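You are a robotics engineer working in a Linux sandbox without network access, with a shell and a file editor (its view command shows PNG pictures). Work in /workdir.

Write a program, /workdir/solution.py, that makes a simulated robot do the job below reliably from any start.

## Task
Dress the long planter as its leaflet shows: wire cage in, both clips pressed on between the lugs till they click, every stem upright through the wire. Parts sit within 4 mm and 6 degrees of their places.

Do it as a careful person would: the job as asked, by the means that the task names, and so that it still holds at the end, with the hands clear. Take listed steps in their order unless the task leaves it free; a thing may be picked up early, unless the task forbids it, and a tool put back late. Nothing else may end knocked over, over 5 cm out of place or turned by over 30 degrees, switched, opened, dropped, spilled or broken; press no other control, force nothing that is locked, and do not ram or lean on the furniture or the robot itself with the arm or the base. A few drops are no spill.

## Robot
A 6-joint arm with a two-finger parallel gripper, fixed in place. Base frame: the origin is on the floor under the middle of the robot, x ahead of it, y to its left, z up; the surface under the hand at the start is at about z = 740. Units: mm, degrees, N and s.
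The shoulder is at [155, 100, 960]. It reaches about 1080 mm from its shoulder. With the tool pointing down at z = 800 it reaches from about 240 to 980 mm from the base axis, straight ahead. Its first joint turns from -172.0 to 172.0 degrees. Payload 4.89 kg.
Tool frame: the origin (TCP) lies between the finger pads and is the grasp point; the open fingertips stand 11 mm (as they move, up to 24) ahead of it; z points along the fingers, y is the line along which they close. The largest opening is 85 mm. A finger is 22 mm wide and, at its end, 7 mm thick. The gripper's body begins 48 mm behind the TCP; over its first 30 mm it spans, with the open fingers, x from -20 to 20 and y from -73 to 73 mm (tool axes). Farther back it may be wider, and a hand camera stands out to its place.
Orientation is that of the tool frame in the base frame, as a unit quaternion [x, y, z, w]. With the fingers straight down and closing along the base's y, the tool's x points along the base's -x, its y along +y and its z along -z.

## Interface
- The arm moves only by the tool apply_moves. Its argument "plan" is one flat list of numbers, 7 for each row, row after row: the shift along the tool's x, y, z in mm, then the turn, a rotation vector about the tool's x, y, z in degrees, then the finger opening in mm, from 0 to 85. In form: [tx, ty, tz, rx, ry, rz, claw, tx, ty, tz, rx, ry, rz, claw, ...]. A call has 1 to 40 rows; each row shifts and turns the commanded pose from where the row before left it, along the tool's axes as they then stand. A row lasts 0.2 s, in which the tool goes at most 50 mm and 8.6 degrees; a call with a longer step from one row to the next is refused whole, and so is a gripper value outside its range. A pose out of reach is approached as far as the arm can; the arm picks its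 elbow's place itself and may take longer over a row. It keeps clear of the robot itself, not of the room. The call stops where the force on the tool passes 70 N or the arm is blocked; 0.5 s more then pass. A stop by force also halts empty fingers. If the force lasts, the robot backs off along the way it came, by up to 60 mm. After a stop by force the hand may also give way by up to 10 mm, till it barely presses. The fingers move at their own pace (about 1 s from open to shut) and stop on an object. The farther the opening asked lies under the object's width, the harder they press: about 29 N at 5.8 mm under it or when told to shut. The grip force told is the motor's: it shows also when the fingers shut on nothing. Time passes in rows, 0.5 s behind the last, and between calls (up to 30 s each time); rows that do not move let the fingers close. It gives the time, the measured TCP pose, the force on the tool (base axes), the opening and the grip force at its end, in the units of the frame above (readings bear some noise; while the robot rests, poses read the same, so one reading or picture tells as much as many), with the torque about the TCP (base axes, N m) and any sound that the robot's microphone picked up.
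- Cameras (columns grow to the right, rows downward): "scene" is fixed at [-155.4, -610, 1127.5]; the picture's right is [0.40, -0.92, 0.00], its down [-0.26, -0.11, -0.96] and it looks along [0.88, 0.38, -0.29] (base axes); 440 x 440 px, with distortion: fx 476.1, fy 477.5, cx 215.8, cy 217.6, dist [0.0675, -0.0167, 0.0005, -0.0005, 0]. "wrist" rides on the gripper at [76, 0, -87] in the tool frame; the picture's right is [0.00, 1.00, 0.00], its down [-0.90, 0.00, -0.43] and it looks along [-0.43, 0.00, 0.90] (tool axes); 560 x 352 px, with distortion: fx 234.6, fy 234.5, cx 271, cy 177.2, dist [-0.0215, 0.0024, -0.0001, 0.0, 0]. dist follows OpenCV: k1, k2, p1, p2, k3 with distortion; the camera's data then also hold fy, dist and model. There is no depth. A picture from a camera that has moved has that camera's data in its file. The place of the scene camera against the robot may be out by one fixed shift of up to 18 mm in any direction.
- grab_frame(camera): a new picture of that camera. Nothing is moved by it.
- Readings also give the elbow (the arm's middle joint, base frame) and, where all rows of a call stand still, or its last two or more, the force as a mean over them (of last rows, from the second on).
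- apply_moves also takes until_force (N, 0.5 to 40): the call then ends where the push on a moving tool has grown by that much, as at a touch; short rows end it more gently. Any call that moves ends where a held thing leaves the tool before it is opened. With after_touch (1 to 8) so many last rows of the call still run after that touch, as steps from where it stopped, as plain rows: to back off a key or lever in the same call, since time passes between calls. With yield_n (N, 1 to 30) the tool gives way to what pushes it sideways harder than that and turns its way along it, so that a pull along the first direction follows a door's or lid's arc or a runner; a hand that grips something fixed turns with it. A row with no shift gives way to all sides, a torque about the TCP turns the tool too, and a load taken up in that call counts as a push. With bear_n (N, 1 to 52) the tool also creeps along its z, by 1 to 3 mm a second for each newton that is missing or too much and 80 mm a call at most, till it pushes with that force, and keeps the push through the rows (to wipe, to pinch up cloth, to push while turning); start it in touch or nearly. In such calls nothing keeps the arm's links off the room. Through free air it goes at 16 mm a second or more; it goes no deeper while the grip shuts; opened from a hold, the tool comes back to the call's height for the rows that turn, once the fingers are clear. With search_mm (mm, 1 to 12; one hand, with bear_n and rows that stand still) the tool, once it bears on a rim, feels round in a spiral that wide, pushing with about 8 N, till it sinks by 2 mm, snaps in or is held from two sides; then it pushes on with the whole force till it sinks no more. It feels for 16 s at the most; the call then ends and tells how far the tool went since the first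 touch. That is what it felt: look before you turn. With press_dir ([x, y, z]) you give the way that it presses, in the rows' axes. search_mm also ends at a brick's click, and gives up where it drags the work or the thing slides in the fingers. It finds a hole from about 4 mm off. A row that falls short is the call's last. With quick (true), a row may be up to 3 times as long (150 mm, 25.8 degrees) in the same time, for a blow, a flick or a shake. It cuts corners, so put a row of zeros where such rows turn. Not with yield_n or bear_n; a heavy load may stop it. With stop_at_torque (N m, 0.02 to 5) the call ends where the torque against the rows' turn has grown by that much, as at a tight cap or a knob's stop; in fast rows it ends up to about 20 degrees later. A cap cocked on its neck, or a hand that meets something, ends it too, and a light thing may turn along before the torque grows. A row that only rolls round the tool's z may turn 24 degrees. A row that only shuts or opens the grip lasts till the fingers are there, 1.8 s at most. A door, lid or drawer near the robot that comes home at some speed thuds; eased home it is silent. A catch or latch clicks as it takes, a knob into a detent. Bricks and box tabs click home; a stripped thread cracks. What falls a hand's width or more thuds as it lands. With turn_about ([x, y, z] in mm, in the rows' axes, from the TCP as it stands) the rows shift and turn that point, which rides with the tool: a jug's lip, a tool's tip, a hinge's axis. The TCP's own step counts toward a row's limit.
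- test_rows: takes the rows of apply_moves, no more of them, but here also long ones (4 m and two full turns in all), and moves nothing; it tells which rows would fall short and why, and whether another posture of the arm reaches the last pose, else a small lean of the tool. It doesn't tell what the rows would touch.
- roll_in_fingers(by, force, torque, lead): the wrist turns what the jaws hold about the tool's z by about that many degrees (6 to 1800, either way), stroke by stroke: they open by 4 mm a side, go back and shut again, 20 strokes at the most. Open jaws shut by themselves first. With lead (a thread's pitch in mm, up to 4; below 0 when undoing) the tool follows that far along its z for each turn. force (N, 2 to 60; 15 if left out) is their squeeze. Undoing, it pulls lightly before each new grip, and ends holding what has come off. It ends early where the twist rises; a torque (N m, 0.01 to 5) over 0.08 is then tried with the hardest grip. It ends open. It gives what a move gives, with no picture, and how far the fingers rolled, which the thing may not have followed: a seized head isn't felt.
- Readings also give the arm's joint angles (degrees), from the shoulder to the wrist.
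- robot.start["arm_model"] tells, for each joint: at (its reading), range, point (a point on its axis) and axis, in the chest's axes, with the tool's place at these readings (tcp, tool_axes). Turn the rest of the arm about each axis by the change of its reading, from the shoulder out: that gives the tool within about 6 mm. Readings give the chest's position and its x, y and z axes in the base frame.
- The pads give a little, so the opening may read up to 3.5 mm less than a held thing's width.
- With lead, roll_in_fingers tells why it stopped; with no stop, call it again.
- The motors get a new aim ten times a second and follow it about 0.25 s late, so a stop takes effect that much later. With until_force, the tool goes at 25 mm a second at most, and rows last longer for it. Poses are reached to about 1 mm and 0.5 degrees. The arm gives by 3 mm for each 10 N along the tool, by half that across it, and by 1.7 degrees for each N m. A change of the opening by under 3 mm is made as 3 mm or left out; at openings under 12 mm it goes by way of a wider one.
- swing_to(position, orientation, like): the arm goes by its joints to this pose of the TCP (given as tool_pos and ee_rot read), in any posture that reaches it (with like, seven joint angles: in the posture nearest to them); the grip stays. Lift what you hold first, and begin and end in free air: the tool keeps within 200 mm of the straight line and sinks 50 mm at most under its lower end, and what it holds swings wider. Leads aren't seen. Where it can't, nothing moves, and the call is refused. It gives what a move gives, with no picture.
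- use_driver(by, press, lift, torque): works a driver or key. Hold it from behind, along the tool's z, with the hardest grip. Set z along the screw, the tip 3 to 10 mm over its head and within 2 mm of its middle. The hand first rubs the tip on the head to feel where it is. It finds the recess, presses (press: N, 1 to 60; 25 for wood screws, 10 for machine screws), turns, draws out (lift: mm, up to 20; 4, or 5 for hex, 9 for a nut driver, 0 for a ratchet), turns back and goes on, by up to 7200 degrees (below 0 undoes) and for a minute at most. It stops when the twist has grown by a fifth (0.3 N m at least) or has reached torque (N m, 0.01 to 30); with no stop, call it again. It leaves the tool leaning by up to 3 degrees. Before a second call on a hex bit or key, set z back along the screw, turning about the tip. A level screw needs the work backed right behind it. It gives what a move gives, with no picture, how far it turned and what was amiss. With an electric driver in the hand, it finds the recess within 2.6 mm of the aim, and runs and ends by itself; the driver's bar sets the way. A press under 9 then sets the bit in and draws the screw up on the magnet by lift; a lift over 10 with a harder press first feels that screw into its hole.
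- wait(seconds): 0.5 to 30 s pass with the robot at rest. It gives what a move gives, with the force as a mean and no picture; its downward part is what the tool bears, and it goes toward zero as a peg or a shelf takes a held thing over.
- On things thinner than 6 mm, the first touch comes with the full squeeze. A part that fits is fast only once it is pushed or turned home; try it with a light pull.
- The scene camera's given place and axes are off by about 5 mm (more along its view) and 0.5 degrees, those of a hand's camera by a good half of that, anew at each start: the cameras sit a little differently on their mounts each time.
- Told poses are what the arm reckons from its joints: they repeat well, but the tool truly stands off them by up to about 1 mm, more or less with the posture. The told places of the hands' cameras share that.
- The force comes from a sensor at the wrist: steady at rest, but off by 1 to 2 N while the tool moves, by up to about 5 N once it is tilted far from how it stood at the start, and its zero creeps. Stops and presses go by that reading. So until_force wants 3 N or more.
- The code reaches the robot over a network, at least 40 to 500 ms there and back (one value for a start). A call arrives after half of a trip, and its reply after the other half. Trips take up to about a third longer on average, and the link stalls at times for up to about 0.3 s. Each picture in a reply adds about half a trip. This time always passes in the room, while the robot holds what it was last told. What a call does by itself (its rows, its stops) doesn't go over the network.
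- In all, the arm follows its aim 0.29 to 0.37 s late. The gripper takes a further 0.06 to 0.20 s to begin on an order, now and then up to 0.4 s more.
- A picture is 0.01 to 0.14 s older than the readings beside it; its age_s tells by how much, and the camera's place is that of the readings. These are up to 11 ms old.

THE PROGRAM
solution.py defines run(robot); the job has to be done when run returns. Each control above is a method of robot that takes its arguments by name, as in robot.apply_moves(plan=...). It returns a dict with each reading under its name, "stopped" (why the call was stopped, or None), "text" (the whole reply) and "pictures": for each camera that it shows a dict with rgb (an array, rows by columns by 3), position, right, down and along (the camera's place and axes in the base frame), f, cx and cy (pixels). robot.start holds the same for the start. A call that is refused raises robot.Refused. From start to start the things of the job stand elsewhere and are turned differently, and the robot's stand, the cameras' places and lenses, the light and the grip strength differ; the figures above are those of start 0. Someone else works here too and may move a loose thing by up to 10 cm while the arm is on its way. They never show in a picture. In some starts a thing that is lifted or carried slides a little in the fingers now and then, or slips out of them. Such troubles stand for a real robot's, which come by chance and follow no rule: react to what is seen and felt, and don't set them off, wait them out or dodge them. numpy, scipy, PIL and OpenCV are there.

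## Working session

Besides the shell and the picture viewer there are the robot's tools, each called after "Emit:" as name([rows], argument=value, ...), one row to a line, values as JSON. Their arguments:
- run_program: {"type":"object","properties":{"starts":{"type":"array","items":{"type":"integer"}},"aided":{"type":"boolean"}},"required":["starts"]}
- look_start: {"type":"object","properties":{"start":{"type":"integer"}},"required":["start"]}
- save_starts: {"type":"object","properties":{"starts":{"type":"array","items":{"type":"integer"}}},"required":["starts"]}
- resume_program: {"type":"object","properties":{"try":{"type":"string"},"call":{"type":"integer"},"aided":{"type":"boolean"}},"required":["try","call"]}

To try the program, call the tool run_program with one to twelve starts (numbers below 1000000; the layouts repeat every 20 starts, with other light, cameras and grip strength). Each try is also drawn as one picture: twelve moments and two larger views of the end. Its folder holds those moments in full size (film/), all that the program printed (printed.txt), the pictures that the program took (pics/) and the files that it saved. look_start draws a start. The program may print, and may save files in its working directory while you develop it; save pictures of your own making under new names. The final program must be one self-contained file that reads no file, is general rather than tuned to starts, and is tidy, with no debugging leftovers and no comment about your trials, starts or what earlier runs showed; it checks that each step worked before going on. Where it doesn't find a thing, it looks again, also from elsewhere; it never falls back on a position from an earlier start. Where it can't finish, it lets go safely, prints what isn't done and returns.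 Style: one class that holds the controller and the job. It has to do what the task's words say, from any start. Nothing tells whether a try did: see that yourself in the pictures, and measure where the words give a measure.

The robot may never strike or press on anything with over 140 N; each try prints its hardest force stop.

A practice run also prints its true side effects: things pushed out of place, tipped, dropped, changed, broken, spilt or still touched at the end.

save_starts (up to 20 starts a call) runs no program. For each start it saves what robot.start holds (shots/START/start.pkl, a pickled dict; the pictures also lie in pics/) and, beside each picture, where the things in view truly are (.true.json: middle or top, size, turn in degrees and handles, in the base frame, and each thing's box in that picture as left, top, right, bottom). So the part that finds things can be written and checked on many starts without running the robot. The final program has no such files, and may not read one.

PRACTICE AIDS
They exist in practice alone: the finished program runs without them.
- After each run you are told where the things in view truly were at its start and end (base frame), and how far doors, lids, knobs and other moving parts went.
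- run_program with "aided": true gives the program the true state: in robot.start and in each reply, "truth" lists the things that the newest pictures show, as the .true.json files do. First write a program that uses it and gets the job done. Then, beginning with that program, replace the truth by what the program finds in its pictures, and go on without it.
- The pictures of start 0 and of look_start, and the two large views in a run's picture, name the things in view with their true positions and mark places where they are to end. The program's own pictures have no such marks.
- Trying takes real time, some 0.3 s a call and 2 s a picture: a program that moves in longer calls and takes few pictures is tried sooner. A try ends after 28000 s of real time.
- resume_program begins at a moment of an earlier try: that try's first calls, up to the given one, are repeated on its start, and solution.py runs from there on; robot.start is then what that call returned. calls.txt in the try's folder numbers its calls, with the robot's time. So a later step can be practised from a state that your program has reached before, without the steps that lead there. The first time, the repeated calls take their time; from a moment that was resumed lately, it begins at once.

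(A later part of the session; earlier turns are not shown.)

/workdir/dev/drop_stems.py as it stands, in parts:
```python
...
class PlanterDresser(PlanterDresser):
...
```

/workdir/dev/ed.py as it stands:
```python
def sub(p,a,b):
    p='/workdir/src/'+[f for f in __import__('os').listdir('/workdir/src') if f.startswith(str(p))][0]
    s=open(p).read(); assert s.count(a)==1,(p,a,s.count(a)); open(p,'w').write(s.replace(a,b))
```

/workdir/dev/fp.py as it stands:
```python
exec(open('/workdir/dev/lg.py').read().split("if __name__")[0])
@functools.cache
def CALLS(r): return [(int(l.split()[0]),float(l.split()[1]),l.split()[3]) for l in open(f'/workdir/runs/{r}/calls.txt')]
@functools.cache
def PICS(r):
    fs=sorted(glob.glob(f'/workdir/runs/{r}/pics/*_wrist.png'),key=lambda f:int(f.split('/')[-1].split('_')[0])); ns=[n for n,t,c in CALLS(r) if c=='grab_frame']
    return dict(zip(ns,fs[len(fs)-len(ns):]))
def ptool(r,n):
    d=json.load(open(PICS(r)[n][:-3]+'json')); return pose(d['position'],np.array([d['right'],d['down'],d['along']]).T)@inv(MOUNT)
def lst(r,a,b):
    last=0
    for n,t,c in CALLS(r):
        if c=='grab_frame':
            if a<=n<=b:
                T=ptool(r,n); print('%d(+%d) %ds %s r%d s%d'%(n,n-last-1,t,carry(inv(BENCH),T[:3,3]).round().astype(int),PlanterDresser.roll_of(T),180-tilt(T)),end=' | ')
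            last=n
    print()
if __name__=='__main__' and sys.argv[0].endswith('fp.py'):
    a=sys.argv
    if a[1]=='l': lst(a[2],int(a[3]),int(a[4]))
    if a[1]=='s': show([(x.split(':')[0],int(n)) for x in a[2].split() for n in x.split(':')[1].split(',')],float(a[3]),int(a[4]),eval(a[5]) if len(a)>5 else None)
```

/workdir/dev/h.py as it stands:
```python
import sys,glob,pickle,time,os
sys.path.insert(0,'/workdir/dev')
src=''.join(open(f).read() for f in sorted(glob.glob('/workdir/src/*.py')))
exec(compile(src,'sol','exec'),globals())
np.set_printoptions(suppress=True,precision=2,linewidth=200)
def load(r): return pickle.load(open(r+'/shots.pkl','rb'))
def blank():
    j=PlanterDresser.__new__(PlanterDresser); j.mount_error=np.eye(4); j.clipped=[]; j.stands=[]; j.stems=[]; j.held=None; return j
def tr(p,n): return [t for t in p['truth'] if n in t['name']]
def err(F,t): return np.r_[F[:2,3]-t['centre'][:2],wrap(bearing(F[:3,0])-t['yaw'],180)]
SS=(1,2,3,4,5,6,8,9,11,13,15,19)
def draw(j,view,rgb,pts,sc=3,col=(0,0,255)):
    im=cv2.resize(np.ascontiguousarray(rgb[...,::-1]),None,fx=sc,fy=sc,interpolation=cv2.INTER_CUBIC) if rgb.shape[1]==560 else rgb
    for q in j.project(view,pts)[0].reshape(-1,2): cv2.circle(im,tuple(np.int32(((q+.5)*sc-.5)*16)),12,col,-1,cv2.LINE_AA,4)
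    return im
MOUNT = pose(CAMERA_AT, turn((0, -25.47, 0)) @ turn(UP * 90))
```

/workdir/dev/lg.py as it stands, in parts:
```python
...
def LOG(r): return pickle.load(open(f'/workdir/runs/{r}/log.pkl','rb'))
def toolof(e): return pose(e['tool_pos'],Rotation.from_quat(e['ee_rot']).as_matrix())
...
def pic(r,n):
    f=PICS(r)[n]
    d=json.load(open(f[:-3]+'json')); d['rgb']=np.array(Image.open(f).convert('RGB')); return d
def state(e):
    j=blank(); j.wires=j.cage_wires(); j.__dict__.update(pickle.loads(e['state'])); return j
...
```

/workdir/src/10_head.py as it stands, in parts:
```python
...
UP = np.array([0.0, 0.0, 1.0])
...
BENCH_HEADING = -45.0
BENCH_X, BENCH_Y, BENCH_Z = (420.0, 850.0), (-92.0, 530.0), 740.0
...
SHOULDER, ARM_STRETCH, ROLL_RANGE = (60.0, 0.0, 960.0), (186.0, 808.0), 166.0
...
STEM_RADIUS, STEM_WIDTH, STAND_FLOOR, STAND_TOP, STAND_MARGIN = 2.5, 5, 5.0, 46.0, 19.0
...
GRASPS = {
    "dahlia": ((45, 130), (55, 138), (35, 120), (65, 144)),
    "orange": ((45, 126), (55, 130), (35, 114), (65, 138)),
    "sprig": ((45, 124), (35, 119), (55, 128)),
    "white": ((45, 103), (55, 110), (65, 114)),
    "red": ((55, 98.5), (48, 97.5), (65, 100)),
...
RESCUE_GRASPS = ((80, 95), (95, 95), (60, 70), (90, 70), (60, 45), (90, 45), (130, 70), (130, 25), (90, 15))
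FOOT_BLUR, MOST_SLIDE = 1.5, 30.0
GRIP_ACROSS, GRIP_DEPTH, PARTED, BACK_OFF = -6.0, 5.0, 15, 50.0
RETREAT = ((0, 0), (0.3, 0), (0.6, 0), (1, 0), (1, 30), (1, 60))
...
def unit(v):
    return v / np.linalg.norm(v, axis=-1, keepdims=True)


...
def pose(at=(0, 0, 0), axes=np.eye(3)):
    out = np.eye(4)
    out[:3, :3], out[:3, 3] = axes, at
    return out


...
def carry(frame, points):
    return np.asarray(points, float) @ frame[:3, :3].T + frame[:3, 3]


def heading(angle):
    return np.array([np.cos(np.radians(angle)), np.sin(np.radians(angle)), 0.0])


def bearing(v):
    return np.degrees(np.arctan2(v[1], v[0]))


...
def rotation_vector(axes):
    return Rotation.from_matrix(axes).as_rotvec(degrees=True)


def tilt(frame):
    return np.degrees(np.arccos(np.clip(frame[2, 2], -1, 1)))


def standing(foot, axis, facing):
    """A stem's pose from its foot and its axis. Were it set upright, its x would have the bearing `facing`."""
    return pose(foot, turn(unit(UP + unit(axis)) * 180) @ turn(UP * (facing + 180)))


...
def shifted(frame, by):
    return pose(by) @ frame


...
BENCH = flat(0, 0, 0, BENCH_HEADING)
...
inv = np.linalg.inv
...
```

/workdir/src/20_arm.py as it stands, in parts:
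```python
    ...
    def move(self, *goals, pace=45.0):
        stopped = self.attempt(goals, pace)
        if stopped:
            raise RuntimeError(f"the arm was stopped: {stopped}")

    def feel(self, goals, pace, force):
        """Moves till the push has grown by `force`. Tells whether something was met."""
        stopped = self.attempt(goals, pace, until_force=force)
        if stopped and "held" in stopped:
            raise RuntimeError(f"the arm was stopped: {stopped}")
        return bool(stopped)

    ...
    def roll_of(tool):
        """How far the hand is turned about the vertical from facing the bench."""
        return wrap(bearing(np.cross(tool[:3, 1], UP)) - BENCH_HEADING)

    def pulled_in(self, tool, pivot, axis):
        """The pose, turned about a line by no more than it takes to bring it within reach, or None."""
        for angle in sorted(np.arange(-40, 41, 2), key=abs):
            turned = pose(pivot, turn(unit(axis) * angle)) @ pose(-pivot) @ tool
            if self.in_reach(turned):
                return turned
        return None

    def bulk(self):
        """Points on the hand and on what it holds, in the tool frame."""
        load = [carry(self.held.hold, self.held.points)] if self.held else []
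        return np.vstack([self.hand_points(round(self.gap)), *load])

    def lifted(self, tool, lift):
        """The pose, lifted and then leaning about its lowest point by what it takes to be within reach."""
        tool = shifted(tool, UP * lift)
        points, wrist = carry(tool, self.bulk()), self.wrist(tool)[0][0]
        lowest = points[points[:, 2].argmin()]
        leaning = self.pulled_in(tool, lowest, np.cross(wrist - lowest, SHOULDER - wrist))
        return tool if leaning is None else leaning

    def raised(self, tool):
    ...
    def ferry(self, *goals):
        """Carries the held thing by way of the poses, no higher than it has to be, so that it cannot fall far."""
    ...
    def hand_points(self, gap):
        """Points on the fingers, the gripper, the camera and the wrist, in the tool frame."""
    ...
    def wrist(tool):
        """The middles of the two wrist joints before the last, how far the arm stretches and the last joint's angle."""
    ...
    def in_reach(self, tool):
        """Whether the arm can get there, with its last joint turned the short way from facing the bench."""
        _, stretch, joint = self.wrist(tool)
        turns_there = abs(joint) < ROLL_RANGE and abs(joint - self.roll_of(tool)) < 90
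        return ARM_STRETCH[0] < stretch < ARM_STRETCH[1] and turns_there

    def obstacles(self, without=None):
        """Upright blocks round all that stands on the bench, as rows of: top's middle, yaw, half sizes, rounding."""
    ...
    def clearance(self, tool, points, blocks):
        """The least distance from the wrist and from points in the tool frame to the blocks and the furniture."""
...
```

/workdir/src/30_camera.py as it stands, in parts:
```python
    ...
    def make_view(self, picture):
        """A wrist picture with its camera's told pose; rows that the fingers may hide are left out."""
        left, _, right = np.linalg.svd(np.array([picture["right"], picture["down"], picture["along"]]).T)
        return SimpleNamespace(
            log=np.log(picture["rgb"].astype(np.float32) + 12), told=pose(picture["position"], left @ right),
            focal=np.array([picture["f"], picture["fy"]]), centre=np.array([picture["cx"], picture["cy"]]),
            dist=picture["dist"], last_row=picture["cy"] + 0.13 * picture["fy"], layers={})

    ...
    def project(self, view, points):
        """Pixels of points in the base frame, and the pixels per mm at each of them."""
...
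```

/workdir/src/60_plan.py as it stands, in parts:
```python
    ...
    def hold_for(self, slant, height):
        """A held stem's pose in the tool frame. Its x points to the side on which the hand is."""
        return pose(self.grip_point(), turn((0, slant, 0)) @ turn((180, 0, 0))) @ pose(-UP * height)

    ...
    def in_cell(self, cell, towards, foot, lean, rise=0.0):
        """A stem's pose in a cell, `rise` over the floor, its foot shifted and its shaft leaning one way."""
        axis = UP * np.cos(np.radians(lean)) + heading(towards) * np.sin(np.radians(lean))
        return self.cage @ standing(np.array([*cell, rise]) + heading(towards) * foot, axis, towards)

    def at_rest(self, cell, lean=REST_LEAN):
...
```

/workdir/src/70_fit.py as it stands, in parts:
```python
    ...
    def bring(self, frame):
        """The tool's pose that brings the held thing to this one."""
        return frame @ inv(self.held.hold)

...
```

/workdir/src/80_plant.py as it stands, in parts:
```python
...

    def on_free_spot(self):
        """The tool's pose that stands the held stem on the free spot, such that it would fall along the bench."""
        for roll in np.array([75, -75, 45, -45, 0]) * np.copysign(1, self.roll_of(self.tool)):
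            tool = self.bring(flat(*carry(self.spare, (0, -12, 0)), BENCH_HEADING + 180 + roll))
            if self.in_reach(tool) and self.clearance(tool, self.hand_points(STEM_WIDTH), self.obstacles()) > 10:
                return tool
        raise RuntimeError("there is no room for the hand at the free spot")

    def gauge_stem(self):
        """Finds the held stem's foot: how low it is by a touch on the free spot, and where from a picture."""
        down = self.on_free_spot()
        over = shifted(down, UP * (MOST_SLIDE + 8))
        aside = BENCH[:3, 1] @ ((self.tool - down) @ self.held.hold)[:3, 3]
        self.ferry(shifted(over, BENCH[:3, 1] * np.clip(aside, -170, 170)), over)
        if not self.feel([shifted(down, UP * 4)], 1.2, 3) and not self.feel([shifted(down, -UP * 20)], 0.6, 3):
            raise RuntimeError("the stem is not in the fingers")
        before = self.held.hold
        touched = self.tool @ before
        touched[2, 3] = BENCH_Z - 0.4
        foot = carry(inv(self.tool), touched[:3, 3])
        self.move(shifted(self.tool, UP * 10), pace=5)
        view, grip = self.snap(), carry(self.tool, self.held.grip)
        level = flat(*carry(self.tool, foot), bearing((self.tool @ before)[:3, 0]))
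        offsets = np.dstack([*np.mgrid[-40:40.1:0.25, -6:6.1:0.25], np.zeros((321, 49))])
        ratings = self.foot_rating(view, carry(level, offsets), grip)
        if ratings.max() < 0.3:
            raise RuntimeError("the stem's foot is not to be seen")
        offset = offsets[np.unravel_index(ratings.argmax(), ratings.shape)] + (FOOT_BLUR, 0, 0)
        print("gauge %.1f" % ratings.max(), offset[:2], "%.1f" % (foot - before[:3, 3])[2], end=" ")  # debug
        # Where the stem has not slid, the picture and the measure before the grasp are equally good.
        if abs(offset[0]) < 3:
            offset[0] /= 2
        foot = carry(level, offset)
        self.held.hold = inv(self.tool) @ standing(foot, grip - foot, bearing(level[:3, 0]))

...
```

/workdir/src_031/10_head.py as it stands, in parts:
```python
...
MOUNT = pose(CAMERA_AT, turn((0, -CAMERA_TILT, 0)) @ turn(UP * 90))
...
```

Emit:
resume_program(try="032_start83", call=347, aided=true)

```text
start 83: the program ran to its end; ended at 1169 s after 3 calls; force stops 0; side effects: fp white2 on the floor; picture: runs/034_start83/film.png
truly, at the start (base frame, mm): long planter middle [642.0, -338.0, 783.0], turned -123.0 degrees; wire cage middle [515.0, -207.0, 790.0], turned -136.0 degrees; tall pink dahlia middle [722.0, -47.0, 845.0], turned -130.0 degrees; tall orange ranunculus middle [771.0, -88.0, 833.0], turned -130.0 degrees; tall orange ranunculus middle [423.0, -489.0, 833.0], turned -131.0 degrees; tall green sprig middle [823.0, -132.0, 845.0], turned -130.0 degrees; tall green sprig middle [474.0, -534.0, 845.0], turned -131.0 degrees; short white ranunculus middle [799.0, -189.0, 819.0], turned -130.0 degrees; short white ranunculus middle [528.0, -500.0, 819.0],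 turned -131.0 degrees; short white ranunculus middle [755.0, -152.0, 819.0], turned -130.0 degrees; short white ranunculus middle [484.0, -462.0, 819.0], turned -131.0 degrees; short red rose middle [710.0, -114.0, 813.0], turned -130.0 degrees; short red rose middle [440.0, -424.0, 813.0], turned -131.0 degrees; short red rose middle [666.0, -77.0, 813.0], turned -130.0 degrees; short red rose middle [396.0, -386.0, 813.0], turned -131.0 degrees; rim clip middle [634.0, -25.0, 756.0], turned -48.0 degrees
truly, at the end (base frame, mm): long planter middle [642.0, -338.0, 783.0], turned -123.0 degrees; wire cage middle [643.0, -337.0, 796.0], turned -123.0 degrees; tall pink dahlia middle [639.0, -333.0, 845.0], turned -3.0 degrees; tall orange ranunculus middle [614.0, -372.0, 833.0], turned 0.0 degrees; tall orange ranunculus middle [662.0, -295.0, 833.0], turned -178.0 degrees; tall green sprig middle [592.0, -409.0, 845.0], turned -87.0 degrees; tall green sprig middle [689.0, -265.0, 845.0], turned -88.0 degrees; short white ranunculus middle [668.0, -379.0, 819.0], turned -6.0 degrees; short white ranunculus middle [528.0, -500.0, 819.0], turned -131.0 degrees; short white ranunculus middle [484.0, -462.0, 819.0], turned -131.0 degrees; short red rose middle [712.0, -113.0, 813.0], turned -130.0 degrees; short red rose middle [440.0, -424.0, 813.0], turned -131.0 degrees; short red rose middle [667.0, -76.0, 813.0], turned -130.0 degrees; short red rose middle [396.0, -386.0, 813.0], turned -131.0 degrees; rim clip middle [586.0, -426.0, 831.0], turned -123.0 degrees; rim clip middle [699.0, -249.0, 831.0], turned 58.0 degrees
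1166.8 [495.  241.6 900.9] z [ 18.6 -67.6 -71.3] y [96.5 26.3  0.3] .08, -0.04]
finger_gap: 0.0
finger_force: 17.6
joint angles: [-17.5, 19.7, 0.0, 113.1, 121.1, 133.3, 107.0]
elbow: [198.9, -37.0, 1360.1]
joints allow a turn about the tool's z of: [60.0, -280.0]
chest position: [-0.1, 0.1, 960.1]
chest axes: [[1.0, 0.0, 0.0001], [0.0, 1.0, 0.0001], [-0.0001, -0.0001, 1.0]]
stopped in row 23: the held thing left the tool; the commanded pose is now the measured one
scene [740.3 204.4 819. ] -6.0 3
scene [726.9  19.8 819. ] -131.0 3
scene [217.8 121.6 116. ] -66.0 113
scene [668.9  15.6 819. ] -131.0 3
wrist [740.3 204.4 819. ] -6.0 3
wrist [726.9  19.8 819. ] -131.0 3
wrist [668.9  15.6 819. ] -131.0 3
scene [740.3 204.4 819. ] -6.0 3
scene [726.9  19.8 819. ] -131.0 3
scene [668.9  15.6 819. ] -131.0 3
```

```bash
cd /workdir && cat dev/t46.py; ls runs | sed 's/_start.*//' | uniq -c | tr '\n' ' '; python3 dev/t46.py $(ls runs | grep -E '^0(1[6-9]|2[0-6])_' | while read r; do [ -f runs/$r/log.pkl ] && echo $r; done) 2>&1 | cut -c1-260 | head -70
```

```text
exec(open('/workdir/dev/lg.py').read())
tot=0
for r in sys.argv[1:]:
    L=LOG(r); n=sum(e['where'].startswith('grip<take_stem') for e in L); tot+=n
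    ev=[e for e in L if e['stopped'] and 'held' in e['stopped']]
    print(r,n,len(L),'; '.join('%d %s %s'%(e['n'],e['where'].replace('attempt<','').replace('move<','')[:24],carry(inv(BENCH),e['tool_pos']).round()) for e in ev))
print(tot)
      1 002       1 003       1 004       1 005       1 006       1 007       1 008       1 009       1 010      12 011       1 012       1 013       8 014       3 015       4 016       1 017       1 018       4 019       4 020       1 021      12 022       3 023      12 024      12 025      12 026       8 027       8 028       8 029       8 030       8 031      10 032       1 033       1 034 016_start0 4 225 
016_start3 4 225 
016_start6 4 225 
016_start8 8 289 
019_start0 0 87 
019_start15 0 85 
019_start4 0 93 
019_start8 0 109 
020_start0 0 111 
020_start15 56 4788 
020_start4 60 4795 1184 take_stem<plant<persist< [623. 214. 922.]; 1456 take_stem<plant<persist< [751. 291. 923.]
020_start8 38 11087 1397 travel<set_stem<plant<pe [743. 142. 941.]; 5891 travel<gauge_stem<set_st [472. 228. 895.]
022_start20 13 478 
022_start21 13 500 
022_start22 13 687 
022_start23 10 700 64 travel<set_clip<<lambda> [ 467.  422. 1008.]
022_start24 14 481 
022_start25 0 200 58 travel<set_clip<<lambda> [ 512.  359. 1008.]
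022_start26 13 700 551 travel<set_stem<plant<pe [629. 153. 939.]
022_start27 13 461 
022_start28 16 595 
022_start29 0 128 58 travel<set_clip<<lambda> [ 497.  380. 1008.]
022_start30 13 483 
022_start31 13 700 
023_start23 2 125 
023_start25 2 125 
023_start29 2 125 
024_start22 13 468 
024_start23 15 526 
024_start25 16 750 
024_start26 14 532 
024_start29 13 735 218 feel<gauge_stem<set_stem [456. 218. 872.]
024_start31 13 464 
024_start32 14 487 
024_start33 14 502 
024_start34 17 545 278 take_stem<plant<persist< [673. 427. 950.]
024_start35 13 750 176 travel<gauge_stem<set_st [461. 229. 923.]; 358 feel<gauge_stem<set_stem [461. 228. 862.]
024_start36 17 587 
024_start37 0 146 88 ferry<set_clip<<lambda>< [467. 149. 806.]
025_start40 24 750 514 feel<gauge_stem<set_stem [465. 212. 891.]
025_start41 14 750 
025_start42 0 142 
025_start43 9 750 
025_start44 26 750 665 ferry<gauge_stem<set_ste [490. 190. 913.]
025_start45 0 134 
025_start46 19 750 
025_start47 17 750 121 ferry<gauge_stem<set_ste [474. 227. 930.]; 575 feel<gauge_stem<set_stem [473. 225. 867.]
025_start48 14 750 
025_start49 28 750 469 ferry<put_down<persist<d [622. 196. 955.]
025_start50 16 750 
025_start51 9 750 
026_start52 13 465 
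026_start53 13 477 
026_start54 15 667 76 ferry<set_clip<<lambda>< [495.  17. 805.]
026_start55 17 537 186 take_stem<fetch<plant<pe [637. -44. 971.]
026_start56 14 484 
026_start57 18 647 95 ferry<gauge_stem<set_ste [474. 289. 929.]; 450 ferry<gauge_stem<set_ste [473.  87. 894.]
026_start58 13 482 58 ferry<set_clip<<lambda>< [470. 246. 805.]
026_start59 15 577 
026_start60 13 464 
026_start61 13 461 
026_start62 15 497 
026_start63 13 470 
818
```

```bash
cd /workdir && cat > dev/t60.py <<'EOF'
exec(open('/workdir/dev/lg.py').read())
NM={'dahlia':'dahlia','orange':'orange','sprig':'sprig','white':'white','red':'red rose'}
for r in sys.argv[1:]:
    L=LOG(r)
    for i,e in enumerate(L):
        if not(e['stopped'] and 'held' in e['stopped']) or 'clip' in e['where']: continue
        g=max(k for k in range(i) if L[k]['where'].startswith('grip<take_stem'))
        st=pickle.loads(e['state']); h=st['held']; T=toolof(e); B=inv(BENCH)@T
        hold=getattr(h,'hold',h); kind=getattr(st.get('astray'),'kind','?')
        foot=(B@hold)[:3,3] if hold is not None else None
        o='%s %d %s %s dt%.1f foot%s r%d'%(r,e['n'],e['where'].replace('attempt<','').replace('move<','')[:14],kind,e['time_s']-L[g]['time_s'],np.round(foot).astype(int),PlanterDresser.roll_of(T))
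        seen=[]
        for k in range(i,min(i+12,len(L))):
            for t in L[k]['truth'] or []:
                if NM.get(kind,'') in t['name'] and t['tilt']>12 and 'clip' not in t['name']:
                    c=carry(inv(BENCH),t['centre']); d=c-foot; x=unit(np.cross(B[:3,1],UP))
                    seen.append((k-i,c.round().astype(int),t['tilt'],round(d@x),round(d@B[:3,1])))
        print(o,'->',*(['%d %s t%d fwd%d y%d'%s for s in (seen[:1]+seen[-1:])]),sep=' ')
EOF
python3 dev/t60.py 020_start4 020_start8 022_start26 024_start29 024_start34 024_start35 025_start40 025_start44 025_start47 025_start49 026_start55 026_start57 2>&1 | cut -c1-220; cat dev/drop_stems.py
```

```text
020_start4 1184 take_stem<plan ? dt2.0 foot[643 207 807] r-15 -> 0 [513 189 754] t83 fwd-121 y-52 11 [650 206 828] t13 fwd7 y0
020_start4 1456 take_stem<plan ? dt2.3 foot[744 273 818] r-102 -> 0 [513 189 754] t83 fwd134 y-205 11 [740 279 816] t66 fwd-5 y-5
020_start8 1397 travel<set_ste ? dt22.0 foot[721 157 836] r110 -> 0 [556 208 794] t57 fwd107 y130 11 [679 344 831] t86 fwd190 y-28
020_start8 5891 travel<gauge_s ? dt79.8 foot[492 228 760] r-1 -> 0 [558 213 794] t57 fwd67 y-9 11 [559 181 802] t157 fwd68 y-40
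022_start26 551 travel<set_ste ? dt40.2 foot[654 166 835] r19 -> 0 [702 187 809] t21 fwd52 y3 11 [702 187 809] t21 fwd52 y3
024_start29 218 feel<gauge_ste ? dt8.8 foot[473 217 757] r-1 -> 0 [437 246 746] t81 fwd-37 y28 11 [438 245 746] t81 fwd-36 y27
024_start34 278 take_stem<plan ? dt2.0 foot[669 413 835] r-88 ->
024_start35 176 travel<gauge_s ? dt36.5 foot[478 229 789] r0 -> 0 [571 197 842] t102 fwd93 y-30 11 [569 202 827] t91 fwd91 y-26
024_start35 358 feel<gauge_ste ? dt8.9 foot[479 228 747] r1 -> 0 [564 180 801] t54 fwd84 y-50 11 [489 232 750] t84 fwd11 y3
025_start40 514 feel<gauge_ste white dt8.9 foot[483 212 778] r0 -> 0 [426 202 744] t80 fwd-57 y-10 11 [426 202 744] t79 fwd-57 y-10
025_start44 665 ferry<gauge_st white dt7.6 foot[501 178 797] r-19 -> 0 [696  76 750] t84 fwd217 y-28 11 [696  76 750] t84 fwd217 y-28
025_start47 121 ferry<gauge_st dahlia dt6.7 foot[492 228 791] r0 -> 0 [480 105 752] t82 fwd-11 y-123 11 [480 104 752] t82 fwd-11 y-124
025_start47 575 feel<gauge_ste white dt11.2 foot[491 225 754] r0 -> 0 [499 228 750] t83 fwd7 y4 11 [499 227 750] t83 fwd7 y3
025_start49 469 ferry<put_down white dt5.3 foot[612 237 951] r-77 -> 0 [367  60  10] t84 fwd120 y-200 11 [367  60  10] t84 fwd120 y-200
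026_start55 186 take_stem<fetc orange dt2.3 foot[650 -42 835] r-7 ->
026_start57 95 ferry<gauge_st dahlia dt7.7 foot[478 272 789] r-74 -> 0 [521 344 753] t83 fwd-58 y60 11 [521 344 753] t84 fwd-58 y60
026_start57 450 ferry<gauge_st red dt5.4 foot[478 106 789] r75 -> 0 [457 156 751] t83 fwd43 y33 11 [457 156 751] t83 fwd44 y32

P_STEM, P_CLIP, P_CAGE = 0.22, 0.5, 0.0
class PlanterDresser(PlanterDresser):
    calm = 0
    def attempt(self, goals, pace, **options):
        if not hasattr(self, 'rng'): self.rng = np.random.default_rng(int(self.robot.start['pictures']['wrist']['rgb'].sum()))
        if self.held and sys._getframe(2).f_code.co_name == 'ferry' and sys._getframe(3).f_code.co_name != 'put_down':
            self.calm -= 1
            p = P_STEM if self.gap < 10 else P_CLIP if self.gap < 40 else P_CAGE
            if self.calm < 0 and self.rng.random() < p:
                self.calm = 2 if self.gap < 10 else 1
                lengths = np.cumsum([distance(a, b) for a, b in zip([self.tool, *goals], goals)])
                at = self.rng.uniform(10, min(lengths[-1], 420))
                k = int(np.searchsorted(lengths, at))
                a = ([self.tool, *goals])[k]; part = 1 - (lengths[k] - at) / max(distance(a, goals[k]), 1e-6)
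                super().attempt([*goals[:k], shifted(a, (goals[k] - a)[:3, 3] * part)], pace)
                print('\nDROP %s at %d/%d' % (self.astray.kind if self.gap < 10 else 'part', at, lengths[-1]), carry(inv(BENCH), (self.tool @ self.held.hold)[:3, 3]).round(), end=' ')
                self.grip(self.gap + 8)
                self.absorb(self.robot.wait(seconds=1.0))
                self.opening, self.gap = 0, 0
                return 'forced drop'
        return super().attempt(goals, pace, **options)
```

```bash
cd /workdir && cat > /tmp/e.py <<'EOF'
exec(open('/workdir/dev/ed.py').read())
p='/workdir/src/80_plant.py'; s=open(p).read()
a=s.index('    def on_free_spot(self):'); b=s.index('        self.move(shifted(self.tool, UP * 10), pace=5)')
s=s[:a]+'''    def on_free_spot(self):
        """The held stem's pose on the free spot. It leans along the bench, so that it stays on it if it falls."""
        inward = np.copysign(1, BENCH[:3, 1] @ (self.spare - self.tool @ self.held.hold)[:3, 3])
        for roll, depth in itertools.product(inward * np.array([75, -75, 45, -45, 0]), (25, 5, -15)):
            facing = BENCH_HEADING + roll
            foot = self.spare[:3, 3] + BENCH[:3, 0] * depth - BENCH[:3, 1] * 70 * np.sign(roll)
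            stem = standing(foot, leaning(facing, CARRY_LEAN), facing + 180)
            tool = self.bring(stem)
            if self.in_reach(tool) and self.clearance(tool, self.hand_points(STEM_WIDTH), self.obstacles()) > 18:
                return stem
        raise RuntimeError("there is no room for the hand at the free spot")

    def carry_to(self, stem):
        """Carries the held stem out to the front of the bench and along it to this pose, leaning that way early on."""
        foot = (self.tool @ self.held.hold)[:3, 3]
        front = shifted(stem, BENCH[:3, 1] * np.clip(BENCH[:3, 1] @ (foot - stem[:3, 3]), -100, 100))
        roll = 0.7 * self.roll_of(self.tool) + 0.3 * self.roll_of(self.bring(stem))
        early = standing(0.7 * foot + 0.3 * front[:3, 3], stem[:3, 2], BENCH_HEADING + roll + 180)
        self.ferry(*map(self.bring, (early, front, stem)))

    def gauge_stem(self):
        """Finds the held stem's foot: how low it is by a touch on the free spot, and where from a picture."""
        spot = self.on_free_spot()
        self.carry_to(spot @ pose(UP * (MOST_SLIDE + 8)))
        if not any(self.feel([self.bring(spot @ pose(UP * rise))], pace, 3) for rise, pace in ((4, 1.2), (-20, 0.6))):
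            raise RuntimeError("the stem is not in the fingers")
        before = self.held.hold
        touched = self.tool @ before
        touched = touched @ pose(UP * (BENCH_Z + FOOT_EDGE - touched[2, 3]) / touched[2, 2])
        foot = carry(inv(self.tool), touched[:3, 3])
'''+s[b:]
open(p,'w').write(s)
sub(10,'FOOT_BLUR, MOST_SLIDE = 1.5, 30.0\n','FOOT_BLUR, FOOT_EDGE, MOST_SLIDE, CARRY_LEAN = 1.5, 0.4, 30.0, 18.0\n')
sub(10,'''def bearing(v):''','''def leaning(towards, angle):
    return UP * np.cos(np.radians(angle)) + heading(towards) * np.sin(np.radians(angle))


def bearing(v):''')
sub(60,'''        axis = UP * np.cos(np.radians(lean)) + heading(towards) * np.sin(np.radians(lean))
        return self.cage @ standing(np.array([*cell, rise]) + heading(towards) * foot, axis, towards)
''','''        return self.cage @ standing(np.array([*cell, rise]) + heading(towards) * foot, leaning(towards, lean), towards)
''')
sub(20,'''        leaning = self.pulled_in(tool, lowest, np.cross(wrist - lowest, SHOULDER - wrist))
        return tool if leaning is None else leaning
''','''        nearer = self.pulled_in(tool, lowest, np.cross(wrist - lowest, SHOULDER - wrist))
        return tool if nearer is None else nearer
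''')
EOF
python3 /tmp/e.py; cat > dev/t61.py <<'EOF'
exec(open('/workdir/dev/lg.py').read())
rows=[]
for r in sys.argv[1:]:
    L=LOG(r)
    for i,e in enumerate(L):
        if 'ferry<gauge_stem' in e['where'] and 'ferry<gauge_stem' not in L[i-1]['where']:
            j=state(e); got=[]
            j.move=lambda *g,pace=0: got.extend(g)
            try: spot=j.on_free_spot()
            except RuntimeError: print(r,e['n'],'NO SPOT'); continue
            t0=time.time(); j.carry_to(spot@pose(UP*38)); dt=time.time()-t0
            B=[inv(BENCH)@g@j.held.hold for g in got]; pts,bl=j.bulk(),j.obstacles()
            room=min(j.clearance(g,pts,bl) for g in got[1:-1]); out=sum(not j.in_reach(g) for g in got)
            land=np.array([b[:2,3]+unit(b[:2,2])*170 for b in B if tilt(b)>4]); off=((land[:,0]<440)|(land[:,1]<-70)|(land[:,1]>510)).sum()
            up=sum(tilt(b)<8 for b in B)
            rows.append((len(got),room,out,max(b[2,3] for b in B)-740,off,up,*B[-1][:2,3],j.roll_of(got[-1]),dt))
            if len(sys.argv)<4 or out or off or room<8: print(r,e['n'],j.astray.kind,B[0][:3,3].round(),'r%d'%j.roll_of(j.tool),np.round(rows[-1]).astype(int), 'z',[int(b[2,3]-740) for b in B[::2]])
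R=np.array(rows); print(len(R)); print('mean',R.mean(0)); print('min',R.min(0)); print('max',R.max(0))
EOF
python3 dev/t61.py 026_start52 026_start53
```

```text
026_start52 97 dahlia [551. 480. 845.] r-1 [ 18  14   0 196   0   2 531 271 -75   0] z [104, 119, 183, 195, 183, 173, 48, 48, 48]
026_start52 121 orange [615. 484. 847.] r-5 [ 17  15   0 191   0   2 531 271 -75   0] z [106, 141, 190, 190, 178, 168, 48, 48, 36]
026_start52 145 orange [653. -55. 847.] r-18 [ 20  16   0 194   0   2 531 154  75   0] z [107, 132, 185, 187, 189, 180, 87, 48, 48, 48]
026_start52 170 sprig [680. 485. 847.] r-19 [ 17  16   0 195   0   2 531 271 -75   0] z [106, 144, 173, 194, 181, 168, 48, 48, 36]
026_start52 194 sprig [718. -55. 835.] r-49 [ 24  15   0 197   0   3 531 154  75   0] z [94, 133, 151, 192, 196, 189, 182, 176, 50, 48, 48, 48]
026_start52 218 white [740.   5. 834.] r-101 [ 31  14   0 206   0   3 531 154  75   0] z [94, 196, 203, 198, 193, 187, 97, 55, 51, 46, 54, 51, 48, 48, 48, 36]
026_start52 242 white [682.   5. 835.] r-127 [ 35  16   0 197   0  11 531 154  75   0] z [95, 185, 193, 188, 197, 191, 186, 168, 56, 51, 47, 56, 53, 50, 48, 48, 48, 36]
026_start52 267 white [703. 426. 836.] r-91 [ 18  17   0 206   0   2 511 271 -75   0] z [95, 205, 197, 197, 185, 174, 48, 48, 48]
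026_start52 293 white [646. 423. 846.] r-95 [ 15  16   0 197   0   2 531 271 -75   0] z [106, 189, 188, 172, 156, 48, 48, 36]
026_start52 318 red [588. 422. 847.] r-90 [ 14  19   0 199   0   2 511 271 -75   0] z [107, 178, 199, 178, 48, 48, 48]
026_start52 342 red [530. 420. 835.] r1 [ 18  18   0 102   0   2 531 271 -75   0] z [95, 97, 101, 100, 88, 53, 48, 48, 48]
026_start52 366 red [567.   5. 847.] r1 [ 18  17   0 107   0   2 531 154  75   0] z [106, 96, 101, 100, 88, 53, 48, 48, 48]
026_start52 392 red [625.   5. 847.] r0 [ 18  15   0 107   0   2 531 154  75   0] z [106, 96, 101, 100, 88, 77, 48, 48, 48]
026_start53 95 dahlia [602. 461. 848.] r-5 [ 17  20   0 192   0   1 526 275 -75   0] z [108, 131, 191, 191, 179, 48, 48, 48, 36]
026_start53 119 orange [668. 455. 847.] r-15 [ 16  15   0 195   0   2 526 275 -75   0] z [107, 142, 190, 187, 174, 48, 48, 48]
026_start53 143 orange [622. -42. 847.] r0 [ 18  19   0 196   0   2 526 158  75   0] z [106, 120, 185, 184, 196, 185, 180, 48, 48]
026_start53 167 sprig [733. 450. 835.] r-26 [ 18  18   0 197   0   2 526 275 -75   0] z [95, 121, 161, 185, 197, 185, 48, 48, 48]
026_start53 191 sprig [689. -43. 847.] r-5 [ 19  18   0 198   0   2 526 158  75   0] z [106, 144, 161, 197, 187, 189, 180, 48, 48, 36]
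026_start53 215 white [748. 387. 835.] r95 [ 31  15   0 207   0   3 526 275 -75   0] z [95, 197, 204, 199, 194, 187, 182, 176, 171, 167, 162, 51, 48, 48, 48, 36]
026_start53 239 white [689. 393. 847.] r-92 [ 16  15   0 197   0   2 526 275 -75   0] z [106, 190, 190, 188, 174, 48, 48, 48]
026_start53 265 white [711.  19. 835.] r-113 [ 33  16   0 209   0   7 506 158  75   0] z [94, 197, 204, 200, 209, 202, 196, 107, 126, 109, 45, 54, 86, 84, 48, 48, 36]
026_start53 289 white [653.  19. 834.] r-151 [ 38  15   0 193   0  13 526 158  75   0] z [93, 173, 193, 189, 186, 181, 176, 171, 119, 126, 123, 47, 56, 53, 51, 181, 180, 48, 48]
026_start53 315 red [575. 402. 835.] r1 [ 18  18   0 102   0   2 526 275 -75   0] z [95, 97, 101, 100, 88, 53, 48, 48, 48]
026_start53 339 red [633. 397. 836.] r0 [ 18  18   0 102   0   2 526 275 -75   0] z [95, 97, 101, 101, 101, 89, 48, 48, 48]
026_start53 375 red [537.  19. 847.] r0 [ 18  18   0 107   0   2 526 158  75   0] z [107, 96, 101, 100, 100, 101, 96, 48, 48]
026_start53 405 red [595.  19. 847.] r0 [ 18  17   0 107   0   2 526 158  75   0] z [106, 96, 101, 100, 100, 101, 96, 48, 48]
26
mean [ 20.81  16.57   0.   172.92   0.     3.04 526.07 219.01  -5.8    0.11]
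min [ 14.    14.02   0.   102.28   0.     1.   506.06 153.73 -75.2    0.04]
max [ 38.    19.61   0.   209.25   0.    13.   530.69 275.26  75.07   0.23]
```

```bash
cd /workdir && python3 dev/fp.py l 032_start91 340 450 | tr '|' '\n' | cut -c1-44 | paste - - - ; python3 dev/fp.py l 032_start83 90 175 | tr '|' '\n' | cut -c1-44 | paste - - -
```

```text
347(+9) 1210s [483 214 853] r74 s54 	 349(+1) 1217s [712 116 953] r92 s59 	 355(+5) 1240s [594 140 990] r0 s32 
 357(+1) 1245s [683 257 990] r-74 s31 	 359(+1) 1254s [582 458 991] r-44 s31 	 361(+1) 1259s [583 316 990] r44 s32 
 371(+9) 1295s [484 212 851] r74 s64 	 373(+1) 1304s [714 294 952] r-101 s64 	 379(+5) 1326s [593 275 991] r0 s32 
 381(+1) 1331s [682 159 990] r75 s31 	 383(+1) 1337s [668 320 990] r-44 s19 	 385(+1) 1346s [473  89 990] r-45 s31 
 387(+1) 1351s [473 -54 991] r45 s32 	 397(+9) 1388s [484 250 851] r-74 s64 	 399(+1) 1395s [603 126 948] r19 s73 
 407(+7) 1426s [471 318 990] r-79 s15 	 409(+1) 1431s [558 241 990] r0 s18 	 411(+1) 1434s [380 241 990] r0 s20 
 413(+1) 1439s [471 165 990] r79 s15 	 423(+9) 1485s [483 250 853] r-75 s64 	 425(+1) 1492s [602 125 951] r19 s73 
 433(+7) 1523s [471 320 990] r-80 s15 	 435(+1) 1528s [557 242 990] r0 s18 	 437(+1) 1531s [380 242 990] r0 s20 
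 439(+1) 1536s [471 165 990] r79 s15 	 449(+9) 1584s [483 248 854] r-74 s54 	 
100(+10) 304s [ 591  295 1071] r-79 s11 	 102(+1) 307s [ 629  207 1080] r-24 s8 	 104(+1) 311s [ 535  186 1072] r24 s11 
 106(+1) 315s [ 597  167 1077] r80 s6 	 108(+1) 327s [513 258 990] r-80 s15 	 110(+1) 332s [601 180 990] r0 s18 
 112(+1) 335s [422 179 991] r0 s20 	 114(+1) 339s [513 102 991] r79 s16 	 124(+9) 387s [495 199 896] r75 s64 
 126(+1) 392s [674 216 999] r0 s81 	 128(+1) 397s [ 746  213 1012] r0 s13 	 133(+4) 421s [494 235 888] r-74 s81 
 141(+7) 438s [485 304 990] r-80 s16 	 143(+1) 442s [571 228 990] r0 s18 	 145(+1) 446s [393 228 990] r0 s20 
 147(+1) 450s [484 151 990] r79 s15 	 149(+1) 471s [ 592  294 1071] r-80 s11 	 151(+1) 474s [ 629  207 1081] r-25 s8 
 153(+1) 478s [ 535  186 1071] r24 s11 	 155(+1) 482s [ 597  167 1077] r79 s6 	 157(+1) 494s [481 226 990] r-79 s15 
 159(+1) 499s [566 152 991] r0 s18 	 161(+1) 502s [394 152 990] r0 s21 	 163(+1) 506s [481  79 989] r80 s15 
 165(+1) 528s [488 256 990] r-79 s16 	 167(+1) 532s [570 191 990] r0 s18 	 169(+1) 535s [411 192 990] r0 s20 
 171(+1) 539s [487 128 990] r79 s15 	 173(+1) 561s [487 169 990] r-79 s15 	 175(+1) 566s [567 112 990] r0 s18 
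 		
```

```bash
cd /workdir && cat > /tmp/a.py <<'EOF'
exec(open('/workdir/dev/fp.py').read().split("if __name__=='__main__' and sys.argv[0].endswith('fp")[0])
j=blank()
for r,n in (('032_start91',399),('032_start91',425),('032_start91',451),('032_start83',126),('032_start83',133)):
    if n not in PICS(r): continue
    T=ptool(r,n)
    for dz in (0,-40,-80,-100):
        w,s,q=j.wrist(shifted(T,UP*dz)); print(r,n,dz,carry(inv(BENCH),w).round().tolist(),round(s),round(q),round(j.roll_of(T)), (T[:3,2]*100).round())
EOF
python3 /tmp/a.py; sed -n '397,407p' runs/032_start91/calls.txt | tr '\n' ';'; echo; sed -n '124,141p' runs/032_start83/calls.txt | tr '\n' ';'; python3 dev/fp.py s "032_start83:124,126,133 032_start91:399,407,425" 0.9 3
```

```text
032_start91 399 0 [[300.0, -62.0, 925.0], [350.0, 62.0, 925.0]] 280 12 19 [ 87. -41. -29.]
032_start91 399 -40 [[300.0, -62.0, 885.0], [350.0, 62.0, 885.0]] 288 12 19 [ 87. -41. -29.]
032_start91 399 -80 [[300.0, -62.0, 845.0], [350.0, 62.0, 845.0]] 301 12 19 [ 87. -41. -29.]
032_start91 399 -100 [[300.0, -62.0, 825.0], [350.0, 62.0, 825.0]] 309 12 19 [ 87. -41. -29.]
032_start91 425 0 [[298.0, -63.0, 929.0], [349.0, 61.0, 929.0]] 278 13 19 [ 87. -41. -29.]
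032_start91 425 -40 [[298.0, -63.0, 889.0], [349.0, 61.0, 889.0]] 285 13 19 [ 87. -41. -29.]
032_start91 425 -80 [[298.0, -63.0, 849.0], [349.0, 61.0, 849.0]] 298 13 19 [ 87. -41. -29.]
032_start91 425 -100 [[298.0, -63.0, 829.0], [349.0, 61.0, 829.0]] 306 13 19 [ 87. -41. -29.]
032_start91 451 0 [[302.0, -53.0, 979.0], [348.0, 73.0, 979.0]] 277 19 19 [ 81. -38. -45.]
032_start91 451 -40 [[302.0, -53.0, 939.0], [348.0, 73.0, 939.0]] 278 19 19 [ 81. -38. -45.]
032_start91 451 -80 [[302.0, -53.0, 899.0], [348.0, 73.0, 899.0]] 283 19 19 [ 81. -38. -45.]
032_start91 451 -100 [[302.0, -53.0, 879.0], [348.0, 73.0, 879.0]] 288 19 19 [ 81. -38. -45.]
032_start83 126 0 [[434.0, 84.0, 936.0], [420.0, 217.0, 936.0]] 395 -1 -1 [ 69. -71. -15.]
032_start83 126 -40 [[434.0, 84.0, 896.0], [420.0, 217.0, 896.0]] 399 -1 -1 [ 69. -71. -15.]
032_start83 126 -80 [[434.0, 84.0, 856.0], [420.0, 217.0, 856.0]] 407 -1 -1 [ 69. -71. -15.]
032_start83 126 -100 [[434.0, 84.0, 836.0], [420.0, 217.0, 836.0]] 413 -1 -1 [ 69. -71. -15.]
032_start83 133 0 [[471.0, 330.0, 1015.0], [396.0, 441.0, 1015.0]] 519 -156 -75 [-49. -86. -15.]
032_start83 133 -40 [[471.0, 330.0, 975.0], [396.0, 441.0, 975.0]] 516 -156 -75 [-49. -86. -15.]
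032_start83 133 -80 [[471.0, 330.0, 935.0], [396.0, 441.0, 935.0]] 517 -156 -75 [-49. -86. -15.]
032_start83 133 -100 [[471.0, 330.0, 915.0], [396.0, 441.0, 915.0]] 518 -156 -75 [-49. -86. -15.]
397 1388.8 s grab_frame;398 1395.5 s apply_moves;399 1395.9 s grab_frame;400 1405.5 s apply_moves;401 1414.3 s apply_moves;402 1418.4 s apply_moves;403 1420.0 s apply_moves;404 1421.5 s apply_moves;405 1423.0 s apply_moves;406 1426.4 s apply_moves;407 1426.9 s grab_frame;
124 387.1 s grab_frame;125 391.9 s apply_moves;126 392.3 s grab_frame;127 397.5 s apply_moves;128 397.8 s grab_frame;129 406.6 s apply_moves;130 413.4 s apply_moves;131 419.0 s apply_moves;132 420.6 s apply_moves;133 421.0 s grab_frame;134 423.4 s apply_moves;135 427.2 s apply_moves;136 431.3 s apply_moves;137 432.9 s apply_moves;138 434.2 s apply_moves;139 435.6 s apply_moves;140 438.3 s apply_moves;141 438.6 s grab_frame;
```

View /workdir/v/a.png

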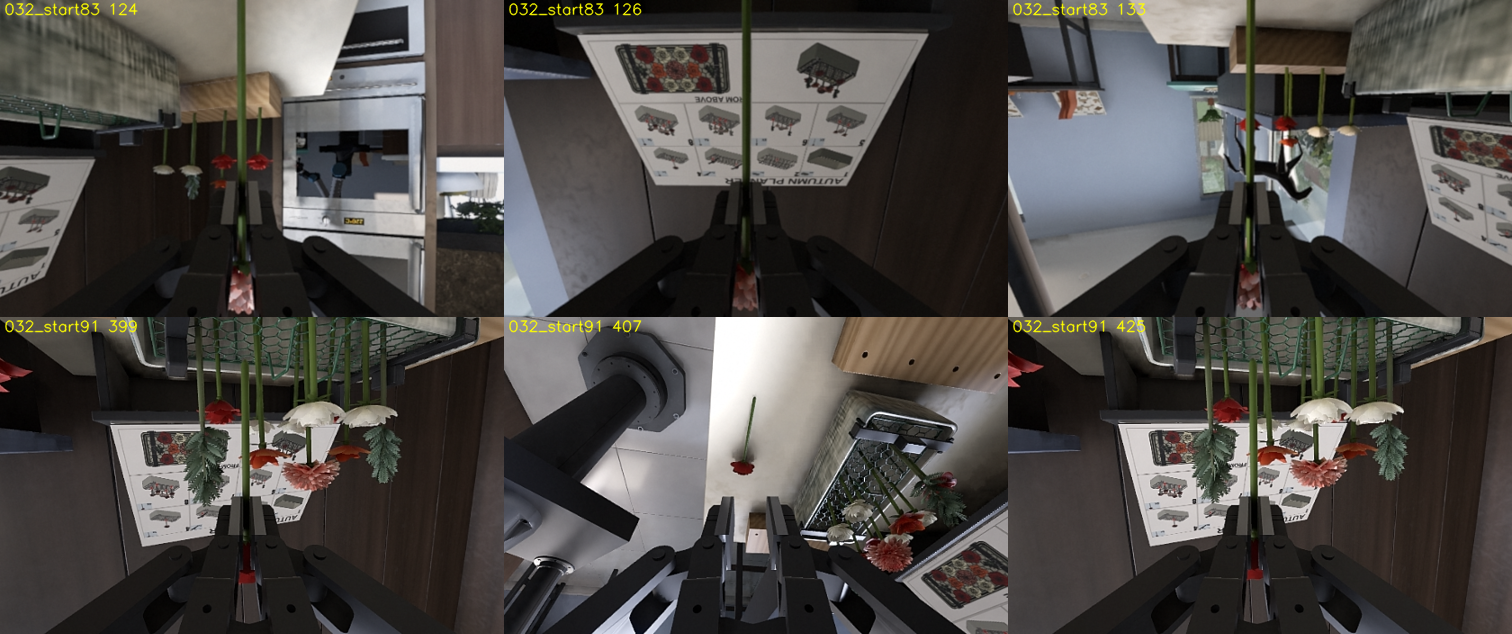

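```bash
cd /workdir && cat > /tmp/a.py <<'EOF'
exec(open('/workdir/dev/fp.py').read().split("if __name__=='__main__' and sys.argv[0].endswith('fp")[0])
j=blank()
T=ptool('032_start91',399); print(T.tolist())
v=j.make_view(pic('032_start91',399)); v.told=MOUNT
for k,gs in GRASPS.items():
    print(k,[(g,j.project(v,carry(j.hold_for(*g),[(0,0,0),(0,0,-15),(0,0,-30),(10,0,0)]))[0][:,1].round().tolist()) for g in gs])
EOF
python3 /tmp/a.py | tee /tmp/o.txt | tail -5; cat src/10_head.py src/20_arm.py src/30_camera.py src/40_parts.py > solution.py; cat >> solution.py <<EOF

def run(robot):
    np.set_printoptions(suppress=True, precision=1, linewidth=200)
    j = PlanterDresser(robot)
    T = np.array($(head -1 /tmp/o.txt))
    T[:3, :3] = Rotation.from_matrix(T[:3, :3]).as_matrix()
    def test(goals):
        path = [j.tool] + goals
        steps = [inv(a) @ b for a, b in zip(path, path[1:])]
        rows = [[*s[:3, 3], *rotation_vector(s[:3, :3]), 85] for s in steps]
        return robot.test_rows(plan=np.ravel(rows).tolist())
    d = test([shifted(T, UP * dz) for dz in (60, 0, -20, -40, -60, -80, -100, -120)])
    print({k: v for k, v in d.items() if k != 'pictures'})
EOF
```

```text
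dahlia [((45, 130), [51.0, 37.0, 23.0, 40.0]), ((55, 138), [15.0, -4.0, -22.0, 1.0]), ((35, 120), [84.0, 72.0, 61.0, 73.0]), ((65, 144), [-28.0, -54.0, -80.0, -45.0])]
orange [((45, 126), [56.0, 41.0, 27.0, 44.0]), ((55, 130), [25.0, 6.0, -13.0, 12.0]), ((35, 114), [89.0, 77.0, 65.0, 78.0]), ((65, 138), [-18.0, -44.0, -70.0, -33.0])]
sprig [((45, 124), [58.0, 43.0, 28.0, 46.0]), ((35, 119), [85.0, 73.0, 62.0, 74.0]), ((55, 128), [28.0, 8.0, -10.0, 15.0])]
white [((45, 103), [80.0, 64.0, 48.0, 69.0]), ((55, 110), [52.0, 32.0, 12.0, 41.0]), ((65, 114), [24.0, -2.0, -28.0, 12.0])]
red [((55, 98.5), [68.0, 47.0, 27.0, 58.0]), ((48, 97.5), [81.0, 64.0, 47.0, 71.0]), ((65, 100), [49.0, 23.0, -4.0, 39.0])]
```

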